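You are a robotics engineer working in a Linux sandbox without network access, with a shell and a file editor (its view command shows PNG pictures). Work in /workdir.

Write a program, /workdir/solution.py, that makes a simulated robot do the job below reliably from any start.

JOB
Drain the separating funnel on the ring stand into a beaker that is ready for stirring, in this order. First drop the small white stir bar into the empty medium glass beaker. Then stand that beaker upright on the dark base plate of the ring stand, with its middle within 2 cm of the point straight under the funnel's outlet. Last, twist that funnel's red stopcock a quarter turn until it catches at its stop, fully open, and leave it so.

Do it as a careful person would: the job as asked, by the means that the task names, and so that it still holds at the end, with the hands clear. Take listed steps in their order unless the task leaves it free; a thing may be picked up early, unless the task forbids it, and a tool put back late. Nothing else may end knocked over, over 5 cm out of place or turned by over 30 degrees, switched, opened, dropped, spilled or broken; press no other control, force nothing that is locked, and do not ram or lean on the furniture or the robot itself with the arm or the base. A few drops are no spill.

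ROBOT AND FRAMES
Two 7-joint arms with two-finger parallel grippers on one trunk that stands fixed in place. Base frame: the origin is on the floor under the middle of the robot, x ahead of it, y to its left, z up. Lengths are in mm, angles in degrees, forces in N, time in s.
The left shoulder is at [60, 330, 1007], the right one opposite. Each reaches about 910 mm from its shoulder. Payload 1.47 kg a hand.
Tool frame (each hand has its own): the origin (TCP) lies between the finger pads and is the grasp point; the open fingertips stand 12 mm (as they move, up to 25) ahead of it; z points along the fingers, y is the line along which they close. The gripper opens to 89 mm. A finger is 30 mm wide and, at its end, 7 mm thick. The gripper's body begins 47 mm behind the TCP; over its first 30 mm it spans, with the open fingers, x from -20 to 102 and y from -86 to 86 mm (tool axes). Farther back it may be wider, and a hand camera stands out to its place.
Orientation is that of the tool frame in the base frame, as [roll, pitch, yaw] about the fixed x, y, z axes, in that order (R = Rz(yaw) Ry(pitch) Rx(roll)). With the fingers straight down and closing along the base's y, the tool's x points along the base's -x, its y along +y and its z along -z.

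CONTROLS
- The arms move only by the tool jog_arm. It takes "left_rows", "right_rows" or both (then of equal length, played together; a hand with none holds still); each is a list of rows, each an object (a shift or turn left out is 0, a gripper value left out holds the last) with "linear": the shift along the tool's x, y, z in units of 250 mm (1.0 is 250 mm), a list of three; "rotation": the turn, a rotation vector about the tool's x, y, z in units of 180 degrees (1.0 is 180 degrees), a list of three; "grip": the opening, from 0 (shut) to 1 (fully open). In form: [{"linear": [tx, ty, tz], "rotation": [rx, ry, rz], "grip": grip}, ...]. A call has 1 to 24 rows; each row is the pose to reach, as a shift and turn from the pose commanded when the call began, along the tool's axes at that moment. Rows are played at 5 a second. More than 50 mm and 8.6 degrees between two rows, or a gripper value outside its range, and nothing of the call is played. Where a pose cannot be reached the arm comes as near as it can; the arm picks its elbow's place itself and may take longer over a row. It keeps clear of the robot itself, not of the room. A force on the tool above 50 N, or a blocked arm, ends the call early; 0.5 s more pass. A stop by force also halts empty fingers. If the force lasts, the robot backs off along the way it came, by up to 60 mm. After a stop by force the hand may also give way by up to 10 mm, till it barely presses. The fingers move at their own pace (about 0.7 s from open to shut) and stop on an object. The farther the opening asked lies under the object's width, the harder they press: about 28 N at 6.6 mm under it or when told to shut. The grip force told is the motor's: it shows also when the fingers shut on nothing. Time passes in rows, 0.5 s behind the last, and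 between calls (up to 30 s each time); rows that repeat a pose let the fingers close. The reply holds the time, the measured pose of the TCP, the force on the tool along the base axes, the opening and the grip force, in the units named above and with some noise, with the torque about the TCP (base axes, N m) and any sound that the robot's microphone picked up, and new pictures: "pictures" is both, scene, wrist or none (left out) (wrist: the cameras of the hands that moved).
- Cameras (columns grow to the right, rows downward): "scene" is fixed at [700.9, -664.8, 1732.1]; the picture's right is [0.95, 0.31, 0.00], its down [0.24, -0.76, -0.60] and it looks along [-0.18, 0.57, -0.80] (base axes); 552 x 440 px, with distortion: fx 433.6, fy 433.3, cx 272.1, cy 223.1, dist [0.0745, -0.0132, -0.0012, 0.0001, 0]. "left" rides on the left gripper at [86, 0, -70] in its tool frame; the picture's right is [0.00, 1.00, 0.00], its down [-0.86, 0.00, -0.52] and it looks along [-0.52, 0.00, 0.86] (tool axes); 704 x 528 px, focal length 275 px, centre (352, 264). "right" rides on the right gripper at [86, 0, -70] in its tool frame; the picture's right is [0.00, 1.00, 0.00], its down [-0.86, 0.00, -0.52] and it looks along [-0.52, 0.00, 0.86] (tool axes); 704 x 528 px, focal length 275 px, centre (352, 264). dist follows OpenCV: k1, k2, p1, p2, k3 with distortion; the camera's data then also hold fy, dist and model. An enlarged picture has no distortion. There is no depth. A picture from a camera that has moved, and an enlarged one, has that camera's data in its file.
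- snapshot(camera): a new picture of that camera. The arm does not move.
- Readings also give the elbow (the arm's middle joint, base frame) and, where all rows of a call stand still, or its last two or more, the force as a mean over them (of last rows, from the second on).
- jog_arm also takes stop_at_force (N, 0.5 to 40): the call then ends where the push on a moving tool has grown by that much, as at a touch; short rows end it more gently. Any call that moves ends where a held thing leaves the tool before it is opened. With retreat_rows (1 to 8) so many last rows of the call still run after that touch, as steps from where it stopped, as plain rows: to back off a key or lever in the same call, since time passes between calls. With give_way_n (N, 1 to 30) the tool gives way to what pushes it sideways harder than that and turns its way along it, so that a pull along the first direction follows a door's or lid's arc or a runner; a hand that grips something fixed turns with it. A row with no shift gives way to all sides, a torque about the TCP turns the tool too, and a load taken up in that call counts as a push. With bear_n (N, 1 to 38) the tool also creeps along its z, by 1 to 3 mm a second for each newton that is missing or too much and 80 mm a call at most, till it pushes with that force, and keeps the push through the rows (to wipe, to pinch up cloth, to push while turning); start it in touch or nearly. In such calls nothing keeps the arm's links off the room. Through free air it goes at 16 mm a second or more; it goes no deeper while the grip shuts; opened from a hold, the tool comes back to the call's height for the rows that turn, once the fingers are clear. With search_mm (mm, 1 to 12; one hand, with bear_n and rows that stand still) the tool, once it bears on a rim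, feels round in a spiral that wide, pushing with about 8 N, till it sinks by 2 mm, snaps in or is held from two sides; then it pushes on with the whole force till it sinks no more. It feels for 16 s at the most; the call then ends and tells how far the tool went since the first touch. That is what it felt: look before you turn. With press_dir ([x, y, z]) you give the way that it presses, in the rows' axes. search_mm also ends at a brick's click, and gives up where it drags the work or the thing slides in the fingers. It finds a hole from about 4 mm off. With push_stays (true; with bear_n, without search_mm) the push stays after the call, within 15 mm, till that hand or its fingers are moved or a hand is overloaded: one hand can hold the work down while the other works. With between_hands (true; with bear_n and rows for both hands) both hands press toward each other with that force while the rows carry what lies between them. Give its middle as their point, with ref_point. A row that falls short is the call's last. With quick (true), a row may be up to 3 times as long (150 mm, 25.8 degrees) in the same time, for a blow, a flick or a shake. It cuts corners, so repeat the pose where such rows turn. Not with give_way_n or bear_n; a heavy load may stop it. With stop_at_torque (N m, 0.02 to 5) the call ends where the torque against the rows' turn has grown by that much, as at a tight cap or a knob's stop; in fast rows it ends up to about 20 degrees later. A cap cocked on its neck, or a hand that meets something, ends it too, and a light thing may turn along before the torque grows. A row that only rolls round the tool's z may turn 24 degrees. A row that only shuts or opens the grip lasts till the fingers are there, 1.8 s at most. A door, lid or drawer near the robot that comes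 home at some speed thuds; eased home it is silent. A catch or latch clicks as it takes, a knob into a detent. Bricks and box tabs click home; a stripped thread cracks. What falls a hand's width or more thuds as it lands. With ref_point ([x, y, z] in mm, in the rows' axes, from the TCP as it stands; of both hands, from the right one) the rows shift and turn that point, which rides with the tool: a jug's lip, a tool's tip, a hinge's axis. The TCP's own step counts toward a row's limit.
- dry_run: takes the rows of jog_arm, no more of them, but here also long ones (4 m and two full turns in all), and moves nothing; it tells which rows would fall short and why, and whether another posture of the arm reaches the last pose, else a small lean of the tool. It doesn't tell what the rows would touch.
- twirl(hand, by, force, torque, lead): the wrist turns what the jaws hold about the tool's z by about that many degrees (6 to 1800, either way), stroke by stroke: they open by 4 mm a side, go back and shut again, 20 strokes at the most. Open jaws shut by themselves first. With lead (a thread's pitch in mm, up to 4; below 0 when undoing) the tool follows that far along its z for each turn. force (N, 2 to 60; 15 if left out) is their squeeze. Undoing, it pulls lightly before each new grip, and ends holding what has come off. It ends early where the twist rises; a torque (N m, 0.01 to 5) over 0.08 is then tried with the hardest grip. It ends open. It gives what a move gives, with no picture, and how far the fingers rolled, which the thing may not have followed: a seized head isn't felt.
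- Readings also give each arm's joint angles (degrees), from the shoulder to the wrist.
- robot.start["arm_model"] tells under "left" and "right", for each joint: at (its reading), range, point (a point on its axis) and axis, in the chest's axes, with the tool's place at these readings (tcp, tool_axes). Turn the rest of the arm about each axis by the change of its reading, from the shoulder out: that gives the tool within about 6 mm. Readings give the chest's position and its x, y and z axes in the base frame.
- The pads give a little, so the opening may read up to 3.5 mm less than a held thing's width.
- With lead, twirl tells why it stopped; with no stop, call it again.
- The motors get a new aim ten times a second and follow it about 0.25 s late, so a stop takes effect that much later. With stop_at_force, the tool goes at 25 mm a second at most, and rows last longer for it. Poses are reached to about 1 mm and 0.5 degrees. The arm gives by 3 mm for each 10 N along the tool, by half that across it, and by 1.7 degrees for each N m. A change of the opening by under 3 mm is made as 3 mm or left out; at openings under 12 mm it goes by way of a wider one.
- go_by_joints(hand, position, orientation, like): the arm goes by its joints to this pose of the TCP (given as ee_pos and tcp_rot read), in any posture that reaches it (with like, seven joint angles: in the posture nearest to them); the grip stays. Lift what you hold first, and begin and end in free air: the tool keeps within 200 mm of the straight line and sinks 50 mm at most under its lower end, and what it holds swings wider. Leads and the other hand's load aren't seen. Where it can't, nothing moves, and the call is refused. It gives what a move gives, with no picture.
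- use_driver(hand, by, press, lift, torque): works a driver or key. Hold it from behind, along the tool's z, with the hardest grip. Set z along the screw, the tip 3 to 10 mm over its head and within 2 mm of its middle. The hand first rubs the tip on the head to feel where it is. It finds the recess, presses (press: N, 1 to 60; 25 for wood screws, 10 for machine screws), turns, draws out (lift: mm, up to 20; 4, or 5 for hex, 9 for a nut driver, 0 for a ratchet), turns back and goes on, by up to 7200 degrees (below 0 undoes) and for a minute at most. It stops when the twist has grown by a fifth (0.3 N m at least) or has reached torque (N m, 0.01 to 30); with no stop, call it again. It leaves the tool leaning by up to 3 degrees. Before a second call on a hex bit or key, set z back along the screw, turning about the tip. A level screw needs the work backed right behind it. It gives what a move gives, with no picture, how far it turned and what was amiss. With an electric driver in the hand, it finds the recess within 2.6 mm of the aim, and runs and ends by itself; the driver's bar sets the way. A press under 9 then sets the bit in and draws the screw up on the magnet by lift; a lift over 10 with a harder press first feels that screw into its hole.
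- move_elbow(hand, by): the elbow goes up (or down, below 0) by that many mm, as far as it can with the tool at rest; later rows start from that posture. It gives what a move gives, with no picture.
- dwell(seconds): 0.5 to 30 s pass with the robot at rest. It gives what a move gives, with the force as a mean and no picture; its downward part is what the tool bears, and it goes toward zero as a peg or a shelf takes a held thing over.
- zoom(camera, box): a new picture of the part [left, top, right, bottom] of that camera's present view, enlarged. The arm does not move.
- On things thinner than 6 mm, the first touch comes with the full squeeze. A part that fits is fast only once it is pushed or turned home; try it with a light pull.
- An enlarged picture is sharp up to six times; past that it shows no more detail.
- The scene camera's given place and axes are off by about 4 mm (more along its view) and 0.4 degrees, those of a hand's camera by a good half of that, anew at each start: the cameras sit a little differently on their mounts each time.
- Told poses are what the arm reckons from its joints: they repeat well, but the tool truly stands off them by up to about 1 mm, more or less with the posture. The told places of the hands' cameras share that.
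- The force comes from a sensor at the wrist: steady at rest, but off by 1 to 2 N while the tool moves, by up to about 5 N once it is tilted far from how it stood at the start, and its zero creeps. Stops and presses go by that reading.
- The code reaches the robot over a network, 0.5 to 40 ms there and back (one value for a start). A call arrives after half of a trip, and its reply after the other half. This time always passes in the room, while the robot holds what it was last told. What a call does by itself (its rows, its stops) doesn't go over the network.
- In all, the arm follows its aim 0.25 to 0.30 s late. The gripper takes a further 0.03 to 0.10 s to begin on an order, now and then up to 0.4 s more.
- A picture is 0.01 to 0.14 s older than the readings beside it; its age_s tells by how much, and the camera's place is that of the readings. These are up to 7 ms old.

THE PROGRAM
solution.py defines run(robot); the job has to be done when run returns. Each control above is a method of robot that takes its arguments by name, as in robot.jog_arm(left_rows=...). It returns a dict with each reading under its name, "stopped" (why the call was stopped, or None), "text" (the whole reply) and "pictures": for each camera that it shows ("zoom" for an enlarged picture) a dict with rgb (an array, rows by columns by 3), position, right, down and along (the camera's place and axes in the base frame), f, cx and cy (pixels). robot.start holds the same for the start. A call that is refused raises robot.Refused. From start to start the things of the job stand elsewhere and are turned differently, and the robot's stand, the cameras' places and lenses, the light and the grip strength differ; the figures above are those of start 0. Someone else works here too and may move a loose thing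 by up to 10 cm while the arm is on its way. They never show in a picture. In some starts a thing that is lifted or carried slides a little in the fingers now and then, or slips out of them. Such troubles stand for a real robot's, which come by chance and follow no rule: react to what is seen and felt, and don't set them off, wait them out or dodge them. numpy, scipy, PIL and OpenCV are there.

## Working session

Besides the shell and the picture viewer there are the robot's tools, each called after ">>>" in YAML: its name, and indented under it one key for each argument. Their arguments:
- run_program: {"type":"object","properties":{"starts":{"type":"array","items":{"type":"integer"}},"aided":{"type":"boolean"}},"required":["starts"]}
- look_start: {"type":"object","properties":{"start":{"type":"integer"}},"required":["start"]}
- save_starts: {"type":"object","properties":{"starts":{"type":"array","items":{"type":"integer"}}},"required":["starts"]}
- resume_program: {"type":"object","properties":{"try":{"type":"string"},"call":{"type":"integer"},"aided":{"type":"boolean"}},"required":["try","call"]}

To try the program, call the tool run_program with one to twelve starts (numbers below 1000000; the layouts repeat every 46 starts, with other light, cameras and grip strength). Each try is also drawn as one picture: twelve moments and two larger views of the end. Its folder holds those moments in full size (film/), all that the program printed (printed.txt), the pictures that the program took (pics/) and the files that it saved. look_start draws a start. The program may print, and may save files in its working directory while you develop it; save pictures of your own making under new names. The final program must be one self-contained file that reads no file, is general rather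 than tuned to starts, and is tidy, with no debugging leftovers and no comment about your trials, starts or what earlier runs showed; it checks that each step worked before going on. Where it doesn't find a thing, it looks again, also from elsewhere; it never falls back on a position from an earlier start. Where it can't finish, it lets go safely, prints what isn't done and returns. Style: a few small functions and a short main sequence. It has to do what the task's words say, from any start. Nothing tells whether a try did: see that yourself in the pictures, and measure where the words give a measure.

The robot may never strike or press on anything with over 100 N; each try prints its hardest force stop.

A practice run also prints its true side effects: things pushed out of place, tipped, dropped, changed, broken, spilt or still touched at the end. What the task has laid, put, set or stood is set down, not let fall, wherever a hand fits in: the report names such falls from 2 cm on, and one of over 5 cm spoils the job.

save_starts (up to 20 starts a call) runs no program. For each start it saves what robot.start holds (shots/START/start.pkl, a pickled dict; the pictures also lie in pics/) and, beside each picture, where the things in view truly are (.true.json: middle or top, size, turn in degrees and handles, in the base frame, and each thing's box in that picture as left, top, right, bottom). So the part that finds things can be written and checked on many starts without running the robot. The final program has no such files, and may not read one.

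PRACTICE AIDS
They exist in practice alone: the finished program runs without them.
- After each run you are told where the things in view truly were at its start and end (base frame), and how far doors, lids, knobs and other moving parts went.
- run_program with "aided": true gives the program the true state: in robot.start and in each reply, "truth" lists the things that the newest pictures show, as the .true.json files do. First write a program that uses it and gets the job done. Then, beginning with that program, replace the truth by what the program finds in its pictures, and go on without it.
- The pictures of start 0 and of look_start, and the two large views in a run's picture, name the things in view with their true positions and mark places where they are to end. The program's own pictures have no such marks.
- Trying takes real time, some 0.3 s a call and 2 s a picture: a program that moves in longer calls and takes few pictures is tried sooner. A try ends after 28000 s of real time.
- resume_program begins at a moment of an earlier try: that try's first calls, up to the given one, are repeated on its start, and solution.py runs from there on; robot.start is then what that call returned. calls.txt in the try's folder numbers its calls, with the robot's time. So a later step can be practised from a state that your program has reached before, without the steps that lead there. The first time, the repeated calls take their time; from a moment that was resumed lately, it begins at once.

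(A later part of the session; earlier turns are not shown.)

View /tmp/m.png

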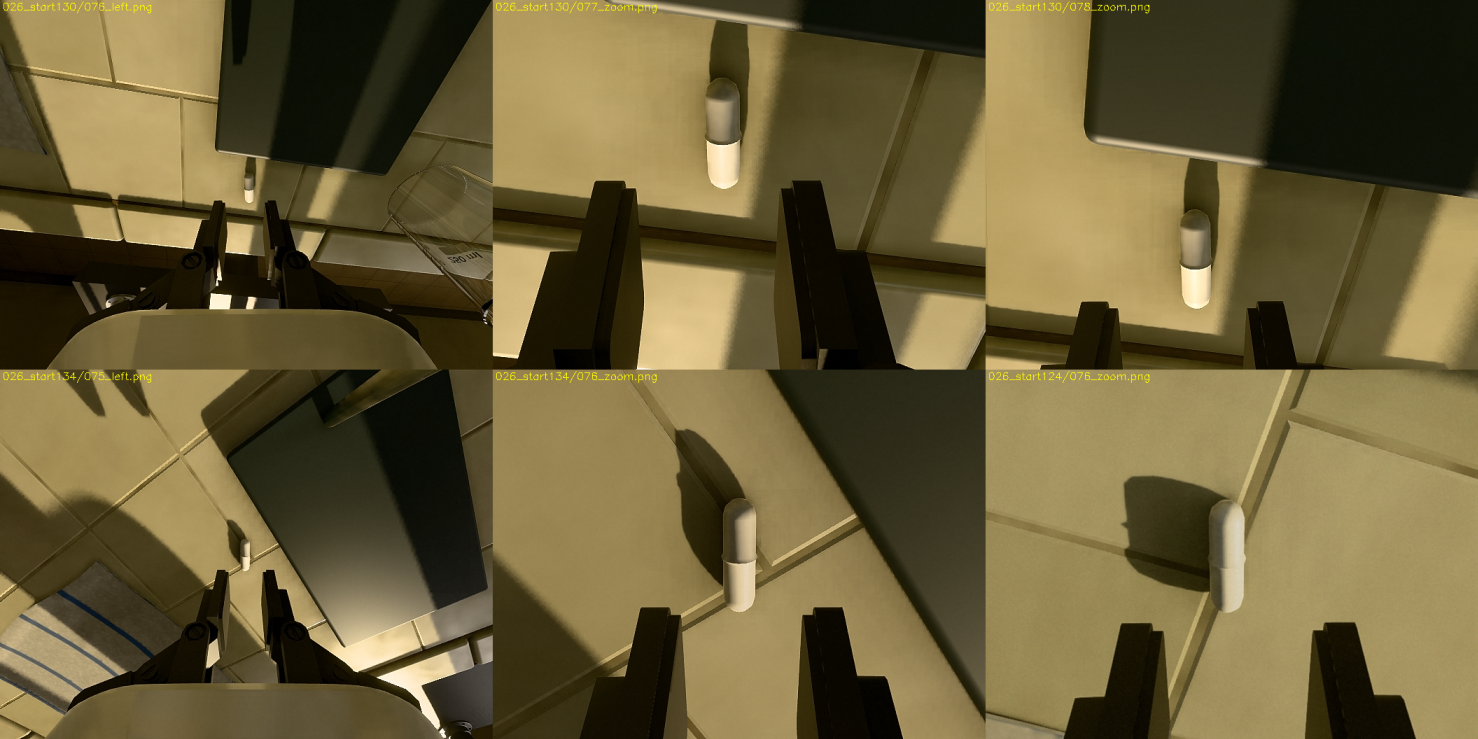

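```bash
cd /workdir && cat mk.sh && wc -l src/*.py && cat src/a_head.py
```

```text
#!/bin/sh
cd /workdir
if [ "$1" = final ]; then cat src/a_head.py src/b_see.py src/c_job.py > solution.py; else cat src/a_head.py src/b_see.py src/c_job.py src/z_dev.py $1 > solution.py; fi
python3 -m py_compile solution.py && wc -l solution.py
  248 src/a_head.py
   80 src/b_aided.py
  276 src/b_see.py
  305 src/c_job.py
   21 src/x_cock.py
   18 src/x_slip.py
   62 src/z_dev.py
 1010 total
"""Drain a separating funnel into a beaker with a stir bar in it.

The right hand brings the beaker within the left hand's reach, the left hand lowers the stir
bar into it, and the right hand stands it under the funnel and opens the stopcock.
Lengths are in mm and angles in degrees. `stand` is the point of the counter under the funnel's
outlet; the places of the beaker and the bar are the points of the surface under their middles.
"""
from itertools import product

import cv2
import numpy as np
from scipy.linalg import null_space
from scipy.ndimage import median_filter
from scipy.spatial.transform import Rotation

AHEAD, LEFT, UP = np.eye(3)
COUNTER = 900.                          # height of the worktop
BEAKER_RADIUS, BEAKER_HEIGHT = 33.3, 93.
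LEANS = [(0, 0), *product(range(0, 360, 45), (5, 10, 15, 20))]     # of a beaker: toward where, and how far
BAR_LENGTH, BAR_RADIUS = 30., 3.9
HANDLE_LENGTH = 34.
FULL_OPENING = 89.
CAMERA = np.array([86., 0., -70.])      # a hand's camera in its tool frame
GRIP_HEIGHT = 66.                       # where the right hand takes the beaker
HOVER = 45.                             # from where the left hand looks at the bar to its grasp
CARRY = 20.                             # lift that clears the base plate and passes under the outlet

# The work place, measured from `stand`. Boxes are low corner, high corner and rounding.
HANDLE = np.array([-20., 0., 184.])     # middle of the stopcock's handle
LANE = -108.                            # x of the free strip along the counter's front
BEAKER_LANE = -98.                      # the beaker keeps a little farther from the raised edge
HUB = np.array([LANE, 140., 0.])        # spot in that strip where the left hand has room to turn
EDGE = np.array([-200, -900, 0, -150, 900, 6, 0], float)    # raised front edge of the counter
PLATE = np.array([-80, -70, 0, 140, 70, 12, 0], float)
CLOTH = np.array([-113, 208, 0, 135, 455, 2, 0], float)
UPRIGHTS = np.array([
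    [0, 0, 134, 0, 0, 184, 5],          # stem
    [-10, 0, 184, 10, 0, 225, 22],      # stopcock and cone
    [0, 0, 275, 0, 0, 345, 47],         # bulb
    [0, 0, 265, 115, 0, 265, 15],       # ring
    [115, 0, 0, 115, 0, 500, 8],        # rod
    [90, -300, 0, 90, -300, 130, 52],   # dispenser bottle
    [90, -300, 130, 90, -300, 280, 28],  # its head
    [-10, -300, 200, 90, -300, 200, 20],  # its spout
], float)

# Balls (centre in the tool frame, radius) that cover a gripper's body, camera and wrist.
HAND_BALLS = np.array([
    [0, 26, -72, 28], [0, -26, -72, 28], [0, 14, -115, 36], [0, -14, -115, 36], [-36, 0, -107, 30],
    [88, 0, -72, 20], [55, 0, -100, 12], [0, 0, -160, 41], [0, 0, -205, 45], [0, 0, -250, 46],
], float)


class GiveUp(Exception):
    """A step cannot be finished."""


# ---------------------------------------------------------------- geometry

def heading(yaw):
    return np.cos(np.radians(yaw)) * AHEAD + np.sin(np.radians(yaw)) * LEFT


def bearing(vector):
    return np.degrees(np.arctan2(vector[1], vector[0]))


def unit(vector):
    return vector / np.linalg.norm(vector)


def span(a, b):
    """Distance seen from above."""
    return np.linalg.norm((a - b)[..., :2], axis=-1)


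def at_height(point, height):
    return np.array([point[0], point[1], COUNTER + height])


def tool_axes(yaw, tilt, roll=0.):
    """Fingers `tilt` from straight down toward `yaw`; camera behind (roll 0) or ahead (roll 180)."""
    return Rotation.from_euler("ZYZ", [yaw, 180 - tilt, roll], degrees=True).as_matrix()


def angle_between(axes, other):
    return np.degrees(np.arccos(np.clip((np.sum(axes * other) - 1) / 2, -1, 1)))


def finger_reach(opening):
    """How far the fingertips stand ahead of the TCP."""
    return np.interp(opening, [22, 45, 71, 89], [25.2, 23.8, 18.8, 13.5])


def hand_balls(opening):
    """Balls that cover the whole hand at this opening; the fingers' corners have no radius."""
    tip, half = finger_reach(opening), opening / 2
    corners = [[x, side * y, tip - back, 0] for side in (1, -1) for x in range(-15, 16, 5)
               for y, back in ((half, 0), (half + 7, 0), (half + 9, 12), (half + 13, 35))]
    knuckles = [[0, side * (half / 2 + 42), tip - 75, 20] for side in (1, -1)]
    return np.vstack([corners, knuckles, HAND_BALLS])


def placed(boxes, origin):
    return np.reshape(boxes, (-1, 7)) + np.r_[origin, origin, 0]


def clearance(positions, axes, balls, boxes):
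    """Least gap between each of the hand's balls and the boxes, over all the positions."""
    centres = (np.reshape(positions, (-1, 1, 3)) + balls[:, :3] @ axes.T)[:, :, None]
    outside = np.maximum(boxes[:, :3] - centres, centres - boxes[:, 3:6])
    gaps = np.linalg.norm(np.maximum(outside, 0), axis=3) - boxes[:, 6]
    return gaps.min(axis=(0, 2)) - balls[:, 3]


def ground(stand, points):
    """The spots of the counter or the base plate that lie under these points."""
    offset = (points - stand)[..., :2]
    over = np.all((offset > PLATE[:2]) & (offset < PLATE[3:5]), axis=-1)
    return points * [1, 1, 0] + np.multiply.outer(COUNTER + over * PLATE[5], UP)


def grid(first, second, step):
    """Offsets `step` apart that fill the rectangle with these two half sides."""
    sides = []
    for half in (first, second):
        length = np.linalg.norm(half)
        count = round(length / step)
        sides.append(np.outer(np.arange(-count, count + 1), half * step / length))
    return sides[0][:, None] + sides[1][None]


# ---------------------------------------------------------------- the arms

class Hand:
    """One arm with its gripper and camera."""

    STRETCH = 638.      # shoulder to wrist, a little short of straight

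    def __init__(self, robot, side):
        self.robot, self.side, self.reply = robot, side, robot.start
        self.shoulder = np.add(robot.start["chest position"], robot.start["arm_model"][side]["point"][0])
        self.mount = np.zeros(6)    # shift and turn (radians) of the camera from its told place, in its own axes

    def read(self, name):
        return self.reply[f"{self.side}_{name}"]

    @property
    def position(self):
        return np.array(self.read("ee_pos"))

    @property
    def axes(self):
        return Rotation.from_euler("xyz", self.read("tcp_rot"), degrees=True).as_matrix()

    @property
    def opening(self):
        return self.read("gripper_width")

    @property
    def holding(self):
        return self.opening > 3 and self.read("finger_force") > 8

    def reaches(self, position, axes):
        to_flange = position - 247 * axes[:, 2] - self.shoulder
        along = to_flange @ axes[:, 2]
        across = np.linalg.norm(to_flange - along * axes[:, 2])
        return np.hypot(along, across - 76) <= self.STRETCH

    def play(self, rows, **options):
        """Play rows; tell whether they ran to their end."""
        self.reply = self.robot.jog_arm(**{f"{self.side}_rows": rows}, **options)
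        return not self.reply["stopped"]

    def move(self, position, axes=None, step=40., opening=None, **options):
        """Go straight to a pose, `step` mm a row at most; tell whether nothing stopped it."""
        axes = self.axes if axes is None else axes
        grip = {} if opening is None else {"grip": opening / FULL_OPENING}
        for _ in range(4):
            shift = self.axes.T @ (position - self.position)
            turn = Rotation.from_matrix(self.axes.T @ axes).as_rotvec(degrees=True)
            count = int(max(np.linalg.norm(shift) / step, np.linalg.norm(turn) / 8)) + 2
            parts = np.minimum((np.arange(count)[:24] + .5) / (count - 1), 1)
            rows = [{"linear": (part * shift / 250).tolist(), "rotation": (part * turn / 180).tolist(), **grip}
                    for part in parts]
            free = self.play(rows, **options)
            if count <= 24 or not free:
                return free
        return False

    def follow(self, poses, step):
        """Carry what is held through these poses; tell whether it got there."""
        return all(self.holding and self.move(*pose, step=step) for pose in poses)

    def touch(self, shift, step=1.4):
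        """Creep along `shift` until something is touched."""
        self.move(self.position + shift, step=step, stop_at_force=3)

    def roll(self, angles, torque):
        """Turn about the fingers through these angles; tell whether the torque ended it."""
        rows = [{"rotation": [0, 0, float(angle) / 180]} for angle in angles]
        return not self.play(rows, stop_at_torque=torque) and "torque" in self.reply["stopped"]

    def grip(self, opening):
        self.play([{"grip": opening / FULL_OPENING}])
        return self.opening

    def settle(self):
        self.reply = self.robot.dwell(seconds=.5)

    def corrected(self, view):
        """The picture with its camera's data set right for how the camera sits on its mount."""
        frame = np.array([view["right"], view["down"], view["along"]])
        right, down, along = Rotation.from_rotvec(self.mount[3:] @ frame).apply(frame)
        return dict(view, position=view["position"] + self.mount[:3] @ frame, right=right, down=down, along=along)

    def look(self):
        self.settle()
        return self.corrected(self.robot.snapshot(camera=self.side)["pictures"][self.side])

    def zoom(self, view, point, radius):
        """Enlarge the part of `view` that shows `radius` mm round a point."""
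        height, width = view["rgb"].shape[:2]
        distance = max((point - view["position"]) @ view["along"], 1)
        half = np.array([width / height, 1]) * np.clip(view["f"] * radius / distance, height / 12, height / 2)
        middle = np.clip(project(view, point), half, (width, height) - half)
        box = np.r_[middle - half, middle + half].round().astype(int).tolist()
        return self.corrected(self.robot.zoom(camera=self.side, box=box)["pictures"]["zoom"])


def approach(hand, stand, position, axes):
    """Go to a pose round the things on the counter: straight back, along its front, and straight in."""
    front = stand[0] - 230
    x, y, z = hand.position
    if x > front + 10:
        hand.move(np.array([front, y, max(z, COUNTER + 80)]))
    hand.move(np.array([front, *position[1:]]), axes, opening=22 if hand.side == "left" else FULL_OPENING)
    if position[0] > front + 10:
        hand.move(position)


def park(hand, stand):
    """Take a hand out of the other one's way."""
    if hand.side == "left":
        approach(hand, stand, stand + [-230, 300, 220], tool_axes(0, 10, 180))
    else:
        approach(hand, stand, stand + [-230, -420, 220], tool_axes(-20, 40))
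```

```bash
cd /workdir && cat src/b_see.py
```

```text
# ---------------------------------------------------------------- pictures

def project(view, points):
    """Pixels (column, row) of points in the base frame."""
    offset = points - view["position"]
    depth = np.maximum(offset @ view["along"], 1)
    return np.stack([view["cx"] + view["f"] * (offset @ view["right"]) / depth,
                     view["cy"] + view["f"] * (offset @ view["down"]) / depth], axis=-1)


def sample(image, pixels):
    """Values of an image at a 2-D array of pixels; zero outside it."""
    return cv2.remap(image, (pixels - .5).astype(np.float32), None, cv2.INTER_LINEAR)


def places_round(stand, middle, reach, step):
    """A grid of places, within `reach` (in x, in y) of the middle."""
    return ground(stand, middle + grid(reach[0] * AHEAD, reach[1] * LEFT, step))


def best_places(places, scores, apart):
    """The best few places that lie this far apart."""
    for _ in range(6):
        best = places.reshape(-1, 3)[scores.argmax()]
        yield best
        scores = np.where(span(places, best) < apart, -1, scores)


# ---------------------------------------------------------------- finding the stopcock

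def red_patches(rgb):
    """Outlines of the patches of pure red, the largest first."""
    red, green, blue = cv2.GaussianBlur(rgb, None, .7).astype(float).transpose(2, 0, 1)
    mask = (red - green > .33 * red + 8) & (green - blue < .35 * (red - green))
    outlines = cv2.findContours(mask.astype(np.uint8), cv2.RETR_EXTERNAL, cv2.CHAIN_APPROX_NONE)[0]
    return sorted(outlines, key=cv2.contourArea, reverse=True)


def spot_handle(hand, near, view=None):
    """Enlarged view of the red handle, where it appears, and how far it is turned; None if it isn't there."""
    view = hand.zoom(view or hand.look(), near, 40)
    step, half = .25, 40
    patches = red_patches(sample(view["rgb"], project(view, near + grid(half * UP, half * LEFT, step))))
    if not patches:
        return None
    middle, sides, angle = cv2.minAreaRect(patches[0])
    if not (.75 < max(sides) * step / HANDLE_LENGTH < 1.3 and 2.2 < max(sides) / (min(sides) + 1) < 9):
        return None
    turned = (angle + 90 * (sides[1] > sides[0]) + 45) % 180 - 45
    return view, near + (np.array(middle) * step - half) @ [LEFT, UP], turned


def triangulate(hand, sightings):
    """The point seen in these views. Also learns how the hand's camera sits on its mount."""
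    spreads = np.r_[1e4, 1e4, 1, 1.5, 1.5, 2.5, [np.radians(.17)] * 3]
    rows, values = list(np.diag(1 / spreads)), list(np.r_[0, 0, COUNTER + HANDLE[2], -hand.mount] / spreads)
    for view, point, _ in sightings:
        frame, ray = np.array([view["right"], view["down"], view["along"]]), point - view["position"]
        for normal in null_space(ray[None]).T / .6:
            rows.append(np.r_[normal, -frame @ normal, -frame @ np.cross(ray, normal)])
            values.append(normal @ point)
    solution = np.linalg.lstsq(np.array(rows), np.array(values), rcond=None)[0]
    hand.mount = hand.mount + solution[3:]
    return solution[:3]


def measure_handle(right, near):
    """Middle of the handle, from three views that end in front of it; None if one of them misses it."""
    sightings = []
    for back, height, tilt, roll in ((150, 120, 45, 0), (110, 0, 90, 0), (110, 0, 90, 90)):
        right.move(near + [-back, 0, height], tool_axes(0, tilt, roll), opening=FULL_OPENING)
        sightings.append(spot_handle(right, near))
        if sightings[-1] is None:
            return None
    return triangulate(right, sightings)


def find_stand(right):
    """Search for a red handle at the stopcock's height, and measure the stand's place from it."""
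    for x, y in ((400, -150), (380, 0), (420, -320), (330, -100)):
        right.move(np.array([x, y, COUNTER + 360]), tool_axes(-10, 35), opening=FULL_OPENING)
        view = right.look()
        guesses = []
        for patch in red_patches(view["rgb"])[:20]:
            column, row = (patch.mean(axis=(0, 1)) + .5 - [view["cx"], view["cy"]]) / view["f"]
            ray = view["along"] + column * view["right"] + row * view["down"]
            if ray[2] < 0:
                guesses.append(view["position"] + ray * (COUNTER + HANDLE[2] - view["position"][2]) / ray[2])
        for guess in guesses:
            if guess[0] > x + 120 and right.reaches(guess, tool_axes(0, 90)) and spot_handle(right, guess, view):
                handle = measure_handle(right, guess)
                if handle is not None:
                    return at_height(handle - HANDLE, 0)
                break
    raise GiveUp("the funnel's stopcock was not found")


# ---------------------------------------------------------------- finding the beaker

def edge_field(view, blur):
    """Direction of the edge at each pixel, as a vector at twice its angle, of length 0 to 1."""
    image = cv2.GaussianBlur(np.log(view["rgb"].astype(np.float32) + 15), None, .7 * blur)
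    dx, dy = cv2.Sobel(image, -1, 1, 0), cv2.Sobel(image, -1, 0, 1)
    tensor = np.dstack([part.sum(axis=2) for part in (dx * dx - dy * dy, 2 * dx * dy, dx * dx + dy * dy)])
    tensor = cv2.GaussianBlur(tensor, None, blur)
    return tensor[..., :2] / (tensor[..., 2:] + np.median(tensor[..., 2]) + 1e-6)


def outline_fit(view, field, curves):
    """How well the edges in a picture run along each of these curves, from -1 to 1."""
    pixels = project(view, curves)
    way = np.diff(pixels, axis=1)
    angle = 2 * np.arctan2(way[..., 0], -way[..., 1])
    edges = sample(field, (pixels[:, 1:] + pixels[:, :-1]) / 2)
    return (edges[..., 0] * np.cos(angle) + edges[..., 1] * np.sin(angle)).mean(axis=1)


def beaker_outline(view, feet):
    """Rim, bottom and the two sides of a beaker as this camera sees them, from its foot."""
    circle = np.array([heading(angle) for angle in range(0, 361, 6)])
    distance = np.maximum(span(view["position"], feet), BEAKER_RADIUS)[..., None]
    toward, cosine = (view["position"] - feet) * [1, 1, 0] / distance, BEAKER_RADIUS / distance
    axis = BEAKER_RADIUS * cosine * toward + np.outer(np.linspace(5, BEAKER_HEIGHT - 5, 15), UP)
    aside = BEAKER_RADIUS * np.sqrt(1 - cosine ** 2) * np.cross(UP, toward)
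    return (BEAKER_RADIUS + 2.3) * circle + BEAKER_HEIGHT * UP, BEAKER_RADIUS * circle + UP, axis + aside, axis - aside


def beaker_fit(view, places, leans):
    """How well a picture shows a beaker at each place, leaning in any of these ways."""
    feet = places.reshape(-1, 1, 3)
    field = edge_field(view, max(.6 * view["f"] / np.linalg.norm(feet.mean(axis=0) - view["position"]), 1))
    outline, from_above = beaker_outline(view, feet), span(view["position"], feet)[:, 0] < BEAKER_RADIUS + 12
    scores = []
    for yaw, angle in leans:
        turn = Rotation.from_rotvec(angle * heading(yaw + 90), degrees=True).as_matrix()
        raised = feet - GRIP_HEIGHT * turn[:, 2] * [1, 1, 0] + BEAKER_RADIUS * np.sin(np.radians(angle)) * UP
        rim, bottom, *sides = (outline_fit(view, field, raised + curve @ turn.T) for curve in outline)
        parts = [rim, bottom, np.where(from_above, rim, np.mean(sides, axis=0))]
        scores.append(np.cbrt(np.prod(np.maximum(parts, .02), axis=0)) - .05 * (angle > 0))
    return np.max(scores, axis=0).reshape(places.shape[:2])


def spot_beaker(hand, stand, near, reach=(130, 130)):
    """The beaker's place, if the hand's camera sees it near there: upright, or else leaning on a step."""
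    view = hand.look()
    places = places_round(stand, near, reach, 2.5)
    for leans in (LEANS[:1], LEANS[1:]):
        for guess in best_places(places, beaker_fit(view, places, leans), 40):
            closer = places_round(stand, guess, (16, 16), 1)
            scores = beaker_fit(hand.zoom(view, guess + BEAKER_HEIGHT / 2 * UP, 85), closer, LEANS)
            best = closer.reshape(-1, 3)[scores.argmax()]
            if scores.max() > np.interp(span(best, near), [8, 20], [.27, .46]):     # less will do where it is expected
                return best
    return None


def find_beaker(right, stand):
    """Search the counter for the beaker."""
    for y in (-260, -120, -400, 20, -190, -520):
        approach(right, stand, stand + [-170, y, 220], tool_axes(-15, 10))
        beaker = spot_beaker(right, stand, stand + [10, y, 0], (145, 240))
        if beaker is not None:
            return beaker
    raise GiveUp("the beaker was not found")


def see_beaker(right, stand, near):
    beaker = spot_beaker(right, stand, near)
    return find_beaker(right, stand) if beaker is None else beaker


# ---------------------------------------------------------------- finding the stir bar

def capsule_parts(yaw):
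    """Filters that sum a vector field inward through each end and each side of the bar's outline."""
    offsets = grid(19 * AHEAD, 19 * LEFT, 1)
    along, across = offsets @ heading(yaw), offsets @ heading(yaw + 90)
    straight = BAR_LENGTH / 2 - BAR_RADIUS
    inward = np.multiply.outer(np.clip(along, -straight, straight), heading(yaw)) - offsets
    radius = np.linalg.norm(inward, axis=2) + 1e-6
    outline, ends = np.exp(-((radius - BAR_RADIUS) / .8) ** 2), abs(along) > straight + 2
    for part in (ends & (along > 0), ends & (along < 0), ~ends & (across > 0), ~ends & (across < 0)):
        yield np.moveaxis(inward, 2, 0)[:2] / radius * outline * part / np.sum(outline * part)


def top_view(view, places):
    """Logarithms of the red, green and blue at these places, which lie 1 mm apart."""
    colours = sample(view["rgb"], project(view, places + BAR_RADIUS * UP))
    return cv2.GaussianBlur(np.log(colours.astype(np.float32) + 15), None, .7).transpose(2, 0, 1)


def bar_likeness(view, places):
    """How much each place looks like a capsule, brighter and paler than its ground."""
    red, green, blue = top_view(view, places)
    slopes = np.array([np.gradient(blue / .05), np.gradient((blue - (red + green) / 2) / .022)])
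    rising = sum(slope / np.hypot(np.hypot(*slope), 1) for slope in slopes)
    scores = []
    for yaw in range(0, 180, 10):
        fits = [cv2.filter2D(rising[0], -1, x) + cv2.filter2D(rising[1], -1, y) for x, y in capsule_parts(yaw)]
        scores.append(np.min(fits, axis=0) + np.mean(fits, axis=0))
    return np.max(scores, axis=0)


def bar_outline(ray, yaw):
    """The outline of a bar seen along a ray, in eight arcs, from its middle."""
    side = unit(np.cross(ray, heading(yaw)))
    end, straight = unit(np.cross(side, ray)), (BAR_LENGTH / 2 - BAR_RADIUS) * heading(yaw)
    angles = np.radians(np.linspace(0, 80, 5))[:, None]
    for aside in (BAR_RADIUS * side, -BAR_RADIUS * side):
        cap = straight + BAR_RADIUS * np.cos(angles) * end + np.sin(angles) * aside
        flank = np.linspace(.15, 1, 6)[:, None] * straight + aside
        yield from (cap, -cap, flank, -flank)


def bar_fit(view, near):
    """How well an enlarged picture shows the bar's outline near there; and the best place and yaw."""
    places = near + grid(7 * AHEAD, 7 * LEFT, .5).reshape(-1, 3)
    ray, centres = near - view["position"], places[:, None] + BAR_RADIUS * UP
    field = edge_field(view, max(.25 * view["f"] / np.linalg.norm(ray), 1))
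    fits = np.array([[outline_fit(view, field, centres + arc) for arc in bar_outline(ray, yaw)]
                     for yaw in range(0, 180, 3)])
    scores = np.exp(np.log(np.maximum(fits, .1)).mean(axis=1))
    turn, best = np.unravel_index(scores.argmax(), scores.shape)
    return scores.max(), places[best], 3. * turn


def spot_bar(left, stand, beaker, near, reach=(130, 130)):
    """The bar's place and yaw, if the left camera sees it near there."""
    view = left.look()
    places = places_round(stand, near, reach, 1)
    hidden = (project(view, places)[..., 1] > 340) | (places[..., 0] < stand[0] + EDGE[3])
    if span(view["position"], beaker) > BEAKER_RADIUS:      # from aside, the beaker's white label looks like a bar
        at_label = places + (view["position"] - places) * 26 / (view["position"][2] - COUNTER)
        hidden |= span(at_label, beaker) < BEAKER_RADIUS + 10
    for guess in best_places(places, np.where(hidden, -1, bar_likeness(view, places)), 20):
        score, *found = bar_fit(left.zoom(view, guess, 45), guess)
        if score > .68:
            return found
    return None


def over_beaker(left, beaker, tilt):
    """Pose that has the left camera straight over the beaker."""
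    axes = tool_axes(bearing(beaker - left.shoulder), max(tilt, 20), 180)
    return beaker + 270 * UP - axes @ CAMERA, axes


def bar_inside(view, beaker):
    """Whether a picture from above shows a bright spot of the bar's thickness on the beaker's bottom.

    The bar may lie there, lean on the wall or stand on its end.
    """
    places = beaker + grid(45 * AHEAD, 45 * LEFT, 1)
    blue = top_view(view, places)[2]
    spots = cv2.erode(blue - median_filter(blue, 19), np.ones((4, 4)))
    return spots[span(places, beaker) < BEAKER_RADIUS - 2].max() > .33


def find_bar(left, stand, beaker):
    """Search the counter for the bar, and the beaker too if the left hand gets over it."""
    searches = [((stand + [-170, y, 230], tool_axes(-10, tilt, 180)), stand + [45, y, 0], (195, 300))
                for y, tilt in ((170, 35), (-40, 35), (170, 50), (380, 35), (-230, 35), (60, 15))]
    tilt = drop_tilt(left, stand, beaker)
    if tilt < 90:
        searches.insert(1, (over_beaker(left, beaker, tilt), beaker, (130, 130)))
    for pose, near, reach in searches:
        approach(left, stand, *pose)
        found = spot_bar(left, stand, beaker, near, reach)
        if found:
            return found
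    if tilt < 90:
        approach(left, stand, *over_beaker(left, beaker, tilt))
        if bar_inside(left.look(), beaker):
            return beaker, 0.
    raise GiveUp("the stir bar was not found")
```

```bash
cd /workdir && cat src/c_job.py
```

```text
# ---------------------------------------------------------------- handling the beaker

def standoff(axes):
    """Shift from the beaker's grasp to where the hand waits and looks."""
    return -90 * heading(bearing(axes[:, 2])) + 120 * UP


def beaker_grasp(right, stand, beaker):
    """Pose that takes the beaker by its sides, the hand low enough to pass under the funnel."""
    boxes, balls = placed(UPRIGHTS, stand), hand_balls(FULL_OPENING)
    options = []
    for turn in range(-45, 0, 5):
        axes = tool_axes(bearing(beaker - right.shoulder) + turn, 55)
        position = beaker + GRIP_HEIGHT * UP - 9 * axes[:, 2]
        room = clearance([position, position + CARRY * UP, position + standoff(axes)], axes, balls, boxes).min()
        if room > 3 and right.reaches(position, axes):
            options.append((abs(turn + 20) + 3 * max(20 - room, 0), position, axes))
    if not options:
        raise GiveUp("the beaker cannot be reached")
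    return min(options, key=lambda option: option[0])[1:]


def let_go_of_beaker(right):
    """Lower the beaker until it stands, if it is held; then open and back off."""
    if right.holding:
        right.touch(-(CARRY + 7) * UP)
    right.grip(FULL_OPENING)
    right.move(right.position + standoff(right.axes), step=20)


def take_beaker(right, stand, beaker):
    """Close in on the beaker, looking on the way, and grip it; return where it stood."""
    for attempt in range(9):
        for part in (1, .6) if attempt < 4 else (1,):       # the closer look may not show all of it
            position, axes = beaker_grasp(right, stand, beaker)
            right.move(position + part * standoff(axes), axes, opening=FULL_OPENING)
            expected, beaker = beaker, see_beaker(right, stand, beaker)
            if span(beaker, expected) > 12 * part or angle_between(axes, right.axes) > 5:
                break
        else:
            if right.move(position, axes, step=5, stop_at_force=5) and 60 < right.grip(0) < 76:
                return expected
            right.grip(FULL_OPENING)
            let_go_of_beaker(right)
            beaker = find_beaker(right, stand)
    raise GiveUp("the beaker could not be gripped")


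def carry_beaker(right, stand, beaker, goal):
    """Take the beaker, carry it low by way of the lane and set it down; return where it then stands."""
    beaker = take_beaker(right, stand, beaker)
    hold = right.axes.T @ (beaker - right.position)
    lane, turn_off = stand[0] + BEAKER_LANE, max(beaker[1], goal[1] - 130)
    way = [goal] if span(beaker, goal) < 40 else [(lane, beaker[1]), (lane, turn_off), goal]
    right.move(right.position + at_height(beaker, CARRY) - beaker, step=15)
    passed = []
    for foot in (at_height(point, CARRY) for point in way):
        passed.insert(0, (right.position, right.axes))
        axes = tool_axes(bearing(foot - right.shoulder) - 20, 55)
        if not (right.holding and right.move(foot - axes @ hold, axes, step=15, stop_at_force=4)):
            right.follow(passed, step=10)       # it has sunk in the fingers and met the plate
            break
    beaker = ground(stand, right.position + right.axes @ hold)
    let_go_of_beaker(right)
    return see_beaker(right, stand, beaker)


def stand_beaker(right, stand, beaker, goal, tolerance):
    """Stand the beaker at the goal, anew until it is seen there."""
    for _ in range(8):
        beaker = carry_beaker(right, stand, beaker, goal)
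        if span(beaker, goal) <= tolerance:
            return beaker
    raise GiveUp("the beaker could not be set down where it belongs")


# ---------------------------------------------------------------- handling the stir bar

def drop_tilt(left, stand, beaker):
    """Least tilt with which the left hand gets over the beaker; 90 if it doesn't."""
    def free(position, axes):
        way = [position, (position + at_height((stand[0] + LANE, beaker[1] + 130), 140)) / 2]
        return left.reaches(position, axes) and clearance(way, axes, HAND_BALLS, placed(UPRIGHTS, stand)).min() > 20
    for tilt in range(0, 34, 3):
        axes = tool_axes(bearing(beaker - left.shoulder), tilt, 180)
        if free(beaker + (BEAKER_HEIGHT + 20) * UP - 25 * axes[:, 2], axes) and free(*over_beaker(left, beaker, tilt)):
            return tilt
    return 90


def meeting_place(left, stand, beaker, bar):
    """Where the beaker should wait for the bar: where it is, or in the lane right of the base plate."""
    def cost(place):
        crowded = 2 * max(125 - span(place, bar), 0) + 2 * max(place[1] - stand[1] + 120, 0)
        return max(drop_tilt(left, stand, place), 15) + crowded + 9 * (place is not beaker)
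    return min([beaker] + [stand + [BEAKER_LANE, y, 0] for y in range(-125, -400, -30)], key=cost)


def way_to_hub(stand, position):
    """Corners of the level way from a position back to the lane, and along it to the hub."""
    return [np.array([stand[0] + LANE, y, position[2]]) for y in (position[1], stand[1] + HUB[1])]


def go_to_hub(left, stand):
    """Go to the hub and turn the camera ahead; tell whether nothing stopped it."""
    corners = way_to_hub(stand, left.position)
    return (all(left.move(corner, step=25) for corner in corners)
            and left.move(corners[-1], tool_axes(-10, 10, 180)))


def bar_pinches(left, bar, bar_yaw):
    """Ways to pinch the bar: cost, position, axes, opening, and whether it will be held by its flanks."""
    outward = bearing(bar - left.shoulder)
    for skew, spare in product(range(0, 360, 10), (12.5, 18)):
        turn = (bar_yaw + skew - outward + 180) % 360 - 180
        across = abs(np.sin(np.radians(skew)))
        opening = 2 * BAR_RADIUS + (BAR_LENGTH - 2 * BAR_RADIUS) * across + spare
        for tilt in (0, 8, 15, 22, 30, 37, 44, 50) if abs(turn) <= 110 else ():
            axes = tool_axes(outward + turn, tilt, 180)
            toe = np.array([-np.interp(tilt, [0, 15, 40], [0, 6, 13]), 0, finger_reach(opening)])
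            height = bar[2] + 1 - COUNTER - (axes @ [-15, 0, toe[2]])[2]
            for aside in (0, -4, 4, -8, 8) if tilt == 0 else (0,):
                position = at_height(bar + aside * heading(outward + turn) - axes @ toe, height)
                square = skew % 180 == 0 and tilt <= 22
                cost = (40 * (not square) + 1.5 * min(skew % 90, -skew % 90) + 8 * across + .5 * tilt + abs(aside)
                        + abs(turn) / 20 + angle_between(axes, left.axes) / 15 - spare)
                if left.reaches(position, axes) and left.reaches(position - HOVER * axes[:, 2], axes):
                    yield cost, position, axes, opening, square


def bar_grasp(left, stand, beaker, bar, bar_yaw, margin):
    """The best pinch whose whole way from the hub is free, with the fingers `margin` mm from any step."""
    steps = placed([EDGE, PLATE], stand)
    boxes = np.vstack([steps[steps[:, 5] > bar[2] + 1], placed(UPRIGHTS, stand), placed([0, 0, 0, 0, 0, 70, 38], beaker)])
    options = []
    for cost, position, axes, opening, square in bar_pinches(left, bar, bar_yaw):
        balls, hover = hand_balls(opening), position - HOVER * axes[:, 2]
        corners = [position, hover, *way_to_hub(stand, hover)]
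        gaps = clearance(np.linspace(corners[:-1], corners[1:], 6), axes, balls, boxes)
        fingers, body = gaps[balls[:, 3] == 0].min(), gaps[balls[:, 3] > 0].min()
        on_cloth = clearance(position, axes, balls, placed(CLOTH, stand)).min() < 3
        if fingers > 0 and body > 3:
            cost += 20 * max(margin - fingers, 0) + 4 * max(18 - body, 0) + 12 * on_cloth
            options.append((cost, position, axes, opening, square))
    if not options:
        raise GiveUp("the stir bar cannot be reached")
    return min(options, key=lambda option: option[0])[1:]


def take_bar(left, stand, beaker, found, margin):
    """Pinch the bar and bring it to the hub; tell whether it is held there by its flanks."""
    for looks in range(5):
        position, axes, opening, square = bar_grasp(left, stand, beaker, *found, margin)
        hover = position - HOVER * axes[:, 2]
        if looks and span(hover, left.position) < 20 and angle_between(axes, left.axes) < 25:
            break
        go_to_hub(left, stand)
        for corner in way_to_hub(stand, hover)[::-1] + [hover]:
            left.move(corner, axes, opening=opening)
        found = spot_bar(left, stand, beaker, found[0])
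        if not found:
            return False
    else:
        return False
    left.move(hover, axes, opening=opening)
    left.move(position + 12 * UP, axes, step=15, stop_at_force=5)
    left.touch(-16 * UP)
    if left.position[2] < position[2] + 2.5:    # else a finger has come down on something
        left.move(left.position + UP)
        left.grip(0)
    left.move(hover, step=8)
    return left.holding and go_to_hub(left, stand) and left.holding and square and left.opening < 12


def let_go_of_bar(left):
    """Lay the bar down under the hand."""
    left.touch((COUNTER + 15 - left.position[2]) * UP, step=2.5)
    left.grip(left.opening + 14)
    left.move(left.position + HOVER * UP, step=10)


def drop_bar(left, stand, beaker):
    """Bring the bar from the hub down into the beaker and let it go; tell whether it is then seen inside."""
    tilt = drop_tilt(left, stand, beaker)
    if tilt == 90:
        return False
    axes = tool_axes(bearing(beaker - left.shoulder), tilt, 180)
    tip, sideways, lane = 25 * axes[:, 2], tool_axes(-60, max(tilt, 10), 180), stand[0] + LANE
    way = [(at_height(stand + HUB, 55), sideways), (at_height((lane, beaker[1] + 170), 55), sideways),
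           (at_height((lane, beaker[1] + 130), 140), sideways), (beaker + (BEAKER_HEIGHT + 20) * UP - tip, axes)]
    if not left.follow(way, step=20):
        return False
    expected, beaker = beaker, spot_beaker(left, stand, beaker)
    if beaker is None or span(beaker, expected) > 20:
        left.follow(way[::-1], step=20)
        return False
    depth = np.interp(tilt, [12, 30], [44, 24])
    mouth = beaker + BEAKER_HEIGHT * UP - depth / 2 * np.tan(np.radians(tilt)) * heading(bearing(axes[:, 0]))
    left.move(mouth - 15 * axes[:, 2] - tip)
    left.touch((15 + depth) * axes[:, 2], step=4)
    left.grip(17)
    left.move(mouth - 25 * axes[:, 2] - tip, step=15)
    left.move(*over_beaker(left, beaker, tilt))
    return bar_inside(left.look(), beaker)


def put_bar_in(left, right, stand):
    """Get the bar into the beaker; return where the beaker stands.

    A bar that could only be pinched askew is laid down at the hub and taken again from there.
    """
    for attempt in range(12):
        beaker = find_beaker(right, stand)
        park(right, stand)
        found = find_bar(left, stand, beaker)
        if span(found[0], beaker) < BEAKER_RADIUS:
            park(left, stand)
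            return beaker
        place = meeting_place(left, stand, beaker, found[0])
        if left.position[1] < stand[1] + HUB[1]:
            park(left, stand)
        if place is not beaker:
            beaker = stand_beaker(right, stand, beaker, place, 12)
            park(right, stand)
        done = take_bar(left, stand, beaker, found, 4 + attempt % 3 * 2) and drop_bar(left, stand, beaker)
        if left.holding:
            let_go_of_bar(left)
        park(left, stand)
        if done:
            return beaker
    raise GiveUp("the stir bar could not be put into the beaker")


# ---------------------------------------------------------------- the stopcock

def put_beaker_under(right, stand, beaker):
    """Stand the beaker under the outlet; return the middle of the handle, with the hand in front of it."""
    for _ in range(4):
        beaker = stand_beaker(right, stand, beaker, ground(stand, stand), 8)
        handle = measure_handle(right, stand + HANDLE)
        beaker = spot_beaker(right, stand, beaker)
        if handle is not None and beaker is not None and span(beaker, handle - HANDLE) < 12:
            return handle
        park(right, stand)
        stand = find_stand(right) if handle is None else at_height(handle - HANDLE, 0)
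        park(right, stand)
        beaker = find_beaker(right, stand)
    raise GiveUp("the beaker does not stay under the outlet")


def twist_handle(right, handle, turned):
    """Grip the handle as it stands and turn it on, the last part slowly; tell whether it met its stop."""
    axes = tool_axes(0, 90, 90 + turned)
    right.move(handle - 45 * AHEAD, axes, opening=22)
    right.settle()
    met = False
    if right.move(handle - 22.5 * AHEAD, axes, step=3, stop_at_force=4) and 3 < right.grip(0) < 14:
        if turned < 76:
            right.roll(np.arange(4, 81 - turned, 4), torque=.5)
        met = right.roll(np.arange(1, 25), torque=.25)
    right.grip(22)
    right.move(right.position - 90 * AHEAD, step=10)
    return met


def open_stopcock(right, handle):
    """Turn the handle until its stop was felt and it is seen to stand upright."""
    met = False
    for attempt in range(6):
        sighting = spot_handle(right, handle)
        if sighting is None:
            right.move(handle - (120 + 10 * attempt) * AHEAD)
        elif met and sighting[2] > 86:
            return
        else:
            met = twist_handle(right, handle, np.clip(sighting[2], 0, 90))
    raise GiveUp("the stopcock could not be turned to its stop")


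# ---------------------------------------------------------------- the job

def get_ready(left):
    """Bring the left hand to its side, camera ahead, with the wrist in the middle of its range."""
    orientation = Rotation.from_matrix(tool_axes(0, 10, 180)).as_euler("xyz", degrees=True)
    left.reply = left.robot.go_by_joints(hand=left.side, position=[420., 330., COUNTER + 300],
                                         orientation=orientation.tolist(), like=[0., -15., 0., 95., 0., 100., 0.])


def run(robot):
    left, right = Hand(robot, "left"), Hand(robot, "right")
    to_do = ["the stir bar is not in the beaker", "the beaker is not under the outlet", "the stopcock is not open"]
    try:
        get_ready(left)
        stand = find_stand(right)
        park(right, stand)
        beaker = put_bar_in(left, right, stand)
        to_do.pop(0)
        handle = put_beaker_under(right, stand, beaker)
        to_do.pop(0)
        open_stopcock(right, handle)
    except (GiveUp, robot.Refused) as reason:
        for hand, let_go in ((left, let_go_of_bar), (right, let_go_of_beaker)):
            if hand.holding:
                let_go(hand)
        print(f"Not done ({reason}): {'; '.join(to_do)}.")
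```

```bash
cd /workdir && cat data.py && cat src/z_dev.py && cat /tmp/t_m.py | head -60; ls -d tries/* runs/* 2>/dev/null | tail -15; ls
```

```text
import pickle,glob,os,cv2,numpy as np,json
def frames(run):
    """(meta with truth, png path) for each picture the program took"""
    seen=pickle.load(open(f'{run}/seen.pkl','rb'))
    files=sorted((f for f in glob.glob(f'{run}/pics/*.png') if not os.path.basename(f).startswith('000_')),key=lambda f:int(os.path.basename(f).split('_')[0]))
    out=[];T={}
    k=0
    for m in seen:
        for t in m['truth'] or []: T[t['name']]=t
        if k>=len(files): break
        m=dict(m,T=dict(T),file=files[k]); k+=1
        if 'position' in m: out.append(m)
    return out
def view(m):
    v={k:(np.array(x) if isinstance(x,list) and k!='truth' else x) for k,x in m.items()}
    v['rgb']=cv2.imread(m['file'])[:,:,::-1].copy(); return v
def runs(lo=10): return [r for r in sorted(glob.glob('/workdir/runs/*')) if os.path.exists(r+'/seen.pkl') and int(os.path.basename(r)[:3])>=lo]


# ---- development hooks
import pickle, functools, time as _time
_SEEN, _TRUTH, _TAG, _ERR = [], {}, ['start'], []
_log = open('log.txt', 'w', buffering=1)
def _say(*a): print(*a, file=_log)
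def _r(v): return None if v is None else np.round(v, 1).tolist()
class _Robot:
    def __init__(s, robot): s.r = robot; s.start = robot.start; s.Refused = robot.Refused; s.n = 0; s.t = 0; s.note(robot.start)
    def note(s, reply):
        for t in reply.get('truth') or []: _TRUTH[t['name']] = t
    def __getattr__(s, name):
        def call(**kw):
            reply = getattr(s.r, name)(**kw); s.n += 1; s.note(reply); s.t = reply.get('time') or s.t
            if name in ('snapshot', 'zoom'):
                s.last = reply
            elif name != 'dwell':
                side = 'left' if 'left_rows' in kw or kw.get('hand') == 'left' else 'right'
                g = lambda k: reply[f'{side}_{k}']
                stop = (reply['stopped'] or '').replace('the force on the tool changed by as much as was asked', 'TOUCH').split('; the commanded')[0]
                extra = [l for l in reply['text'].split('\n') if 'sound' in l or 'hear' in l or 'short' in l]
                _say(f"  #{s.n} t={s.t:.1f} {side[0]} p={g('ee_pos')} q={[round(a) for a in g('joint angles')]} F={g('ft_force')} w={g('gripper_width')}/{g('finger_force')}", stop, extra or '')
            return reply
        return call
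_corrected = Hand.corrected
def corrected(self, view):
    v = _corrected(self, view)
    _SEEN.append(dict(tag=_TAG[-1], truth=self.robot.last.get('truth'), **{k: x for k, x in v.items() if k != 'rgb'}))
    pickle.dump(_SEEN, open('seen.pkl', 'wb'))
    return v
Hand.corrected = corrected
def _wrap(name, report):
    f = globals()[name]
    def g(*a, **k):
        _TAG.append(name)
        try: out = f(*a, **k)
        finally: _TAG.pop()
        try: report(out, *a, **k)
        except KeyError: _say(name, 'no truth')
        return out
    globals()[name] = g
def _true(n): return np.array(_TRUTH[n]['centre']) if n in _TRUTH else np.zeros(3)
def _handle(): return np.array(_TRUTH['ring stand stopcock']['handles'][0]) if 'ring stand stopcock' in _TRUTH else np.zeros(3)
_SC = []
_wrap('beaker_fit', lambda o, v, p, l: _SC.append(round(float(o.max()), 2)))
_wrap('bar_fit', lambda o, v, p: _SC.append(round(float(o[0]), 2)))
def _scores():
    s = list(_SC); _SC.clear(); return s
_wrap('spot_beaker', lambda o, h, *a: _say('BEAKER', h.side, _r(o), 'err', _r(None if o is None else (o - _true('medium glass beaker'))[:2]), _scores(), 'true', _r(_true('medium glass beaker')), _TRUTH.get('medium glass beaker', {}).get('tilt')))
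_wrap('spot_bar', lambda o, *a: _say('BAR', o and (_r(o[0]), float(o[1])), 'err', o and (_r((o[0] - _true('magnetic stir bar'))[:2]), round((o[1] - _TRUTH.get('magnetic stir bar', {}).get('yaw', 0) + 90) % 180 - 90)), _scores(), 'true', _r(_true('magnetic stir bar'))))
_wrap('spot_handle', lambda o, *a: _say('HANDLE', o and (_r(o[1] - _handle()), round(o[2], 1))))
_wrap('triangulate', lambda o, h, s: _say('TRI', _r(o), 'err', _r(o - _handle()), 'mount', _r(h.mount[:3]), np.degrees(h.mount[3:]).round(2)))
_wrap('bar_grasp', lambda o, l, st, bk, bar, yaw, m: _say('PLAN', _r((bar - st).round()), yaw, 'yaw', round(bearing(o[1][:, 0])), 'tilt', round(np.degrees(np.arccos(min(1, -o[1][2, 2])))), 'open', round(o[2]), o[3]))
_wrap('meeting_place', lambda o, l, st, bk, bar: _say('MEET', _r((o - st).round()), drop_tilt(l, st, o), o is bk))
for _n in ('take_bar', 'drop_bar', 'twist_handle'): _wrap(_n, lambda o, *a, _n=_n: _say(_n.upper(), o))
def _spotval(view, beaker):
    places = beaker + grid(45 * AHEAD, 45 * LEFT, 1); blue = top_view(view, places)[2]
    return round(float(cv2.erode(blue - median_filter(blue, 19), np.ones((4, 4)))[span(places, beaker) < BEAKER_RADIUS - 2].max()), 2)
_wrap('bar_inside', lambda o, *a: _say('SPOT', o, _spotval(*a), _r(_true('magnetic stir bar'))))
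_run = run
def run(robot): _run(_Robot(robot))
import sys,time,pickle; sys.path.insert(0,'/workdir')
from tab import truth
exec(open('/workdir/src/a_head.py').read()+open('/workdir/src/b_see.py').read()+open('/workdir/src/c_job.py').read())
class R: pass
for s in range(46):
    r=R(); r.start=pickle.load(open(f'/workdir/shots/{s}/start.pkl','rb')); T=truth(s); L=Hand(r,'left')
    L.reply=dict(L.reply,left_tcp_rot=Rotation.from_matrix(tool_axes(-10,28,180)).as_euler('xyz',degrees=True))
    st=at_height(T['ring stand stopcock']['pivot'],0); bk=ground(st,np.array(T['medium glass beaker']['centre'])); bar=ground(st,np.array(T['magnetic stir bar']['centre']))
    m=meeting_place(L,st,bk,bar); m2=meeting_place(L,st,m,st+HUB)
    g=bar_grasp(L,st,m,bar,T['magnetic stir bar']['yaw'],4)
    print(s,st[:2].astype(int),'bar',(bar-st)[:2].astype(int),'meet',(m-st)[:2].astype(int),'=' if m is bk else '',drop_tilt(L,st,m),'' if m2 is m else ('again',(m2-st)[1]),'' if g[3] else 'askew')
runs/025_start3
runs/025_start4
runs/025_start5
runs/026_start124
runs/026_start125
runs/026_start126
runs/026_start127
runs/026_start128
runs/026_start129
runs/026_start130
runs/026_start131
runs/026_start132
runs/026_start133
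runs/026_start134
runs/026_start135
__pycache__
body.py
data.py
dev.py
ev.py
kin.py
lg.sh
lib0.py
mk.sh
mont.py
pics
plan_check.py
runs
shots
solution.py
src
src_v1
src_v2
src_v3
start0
tab.py
```

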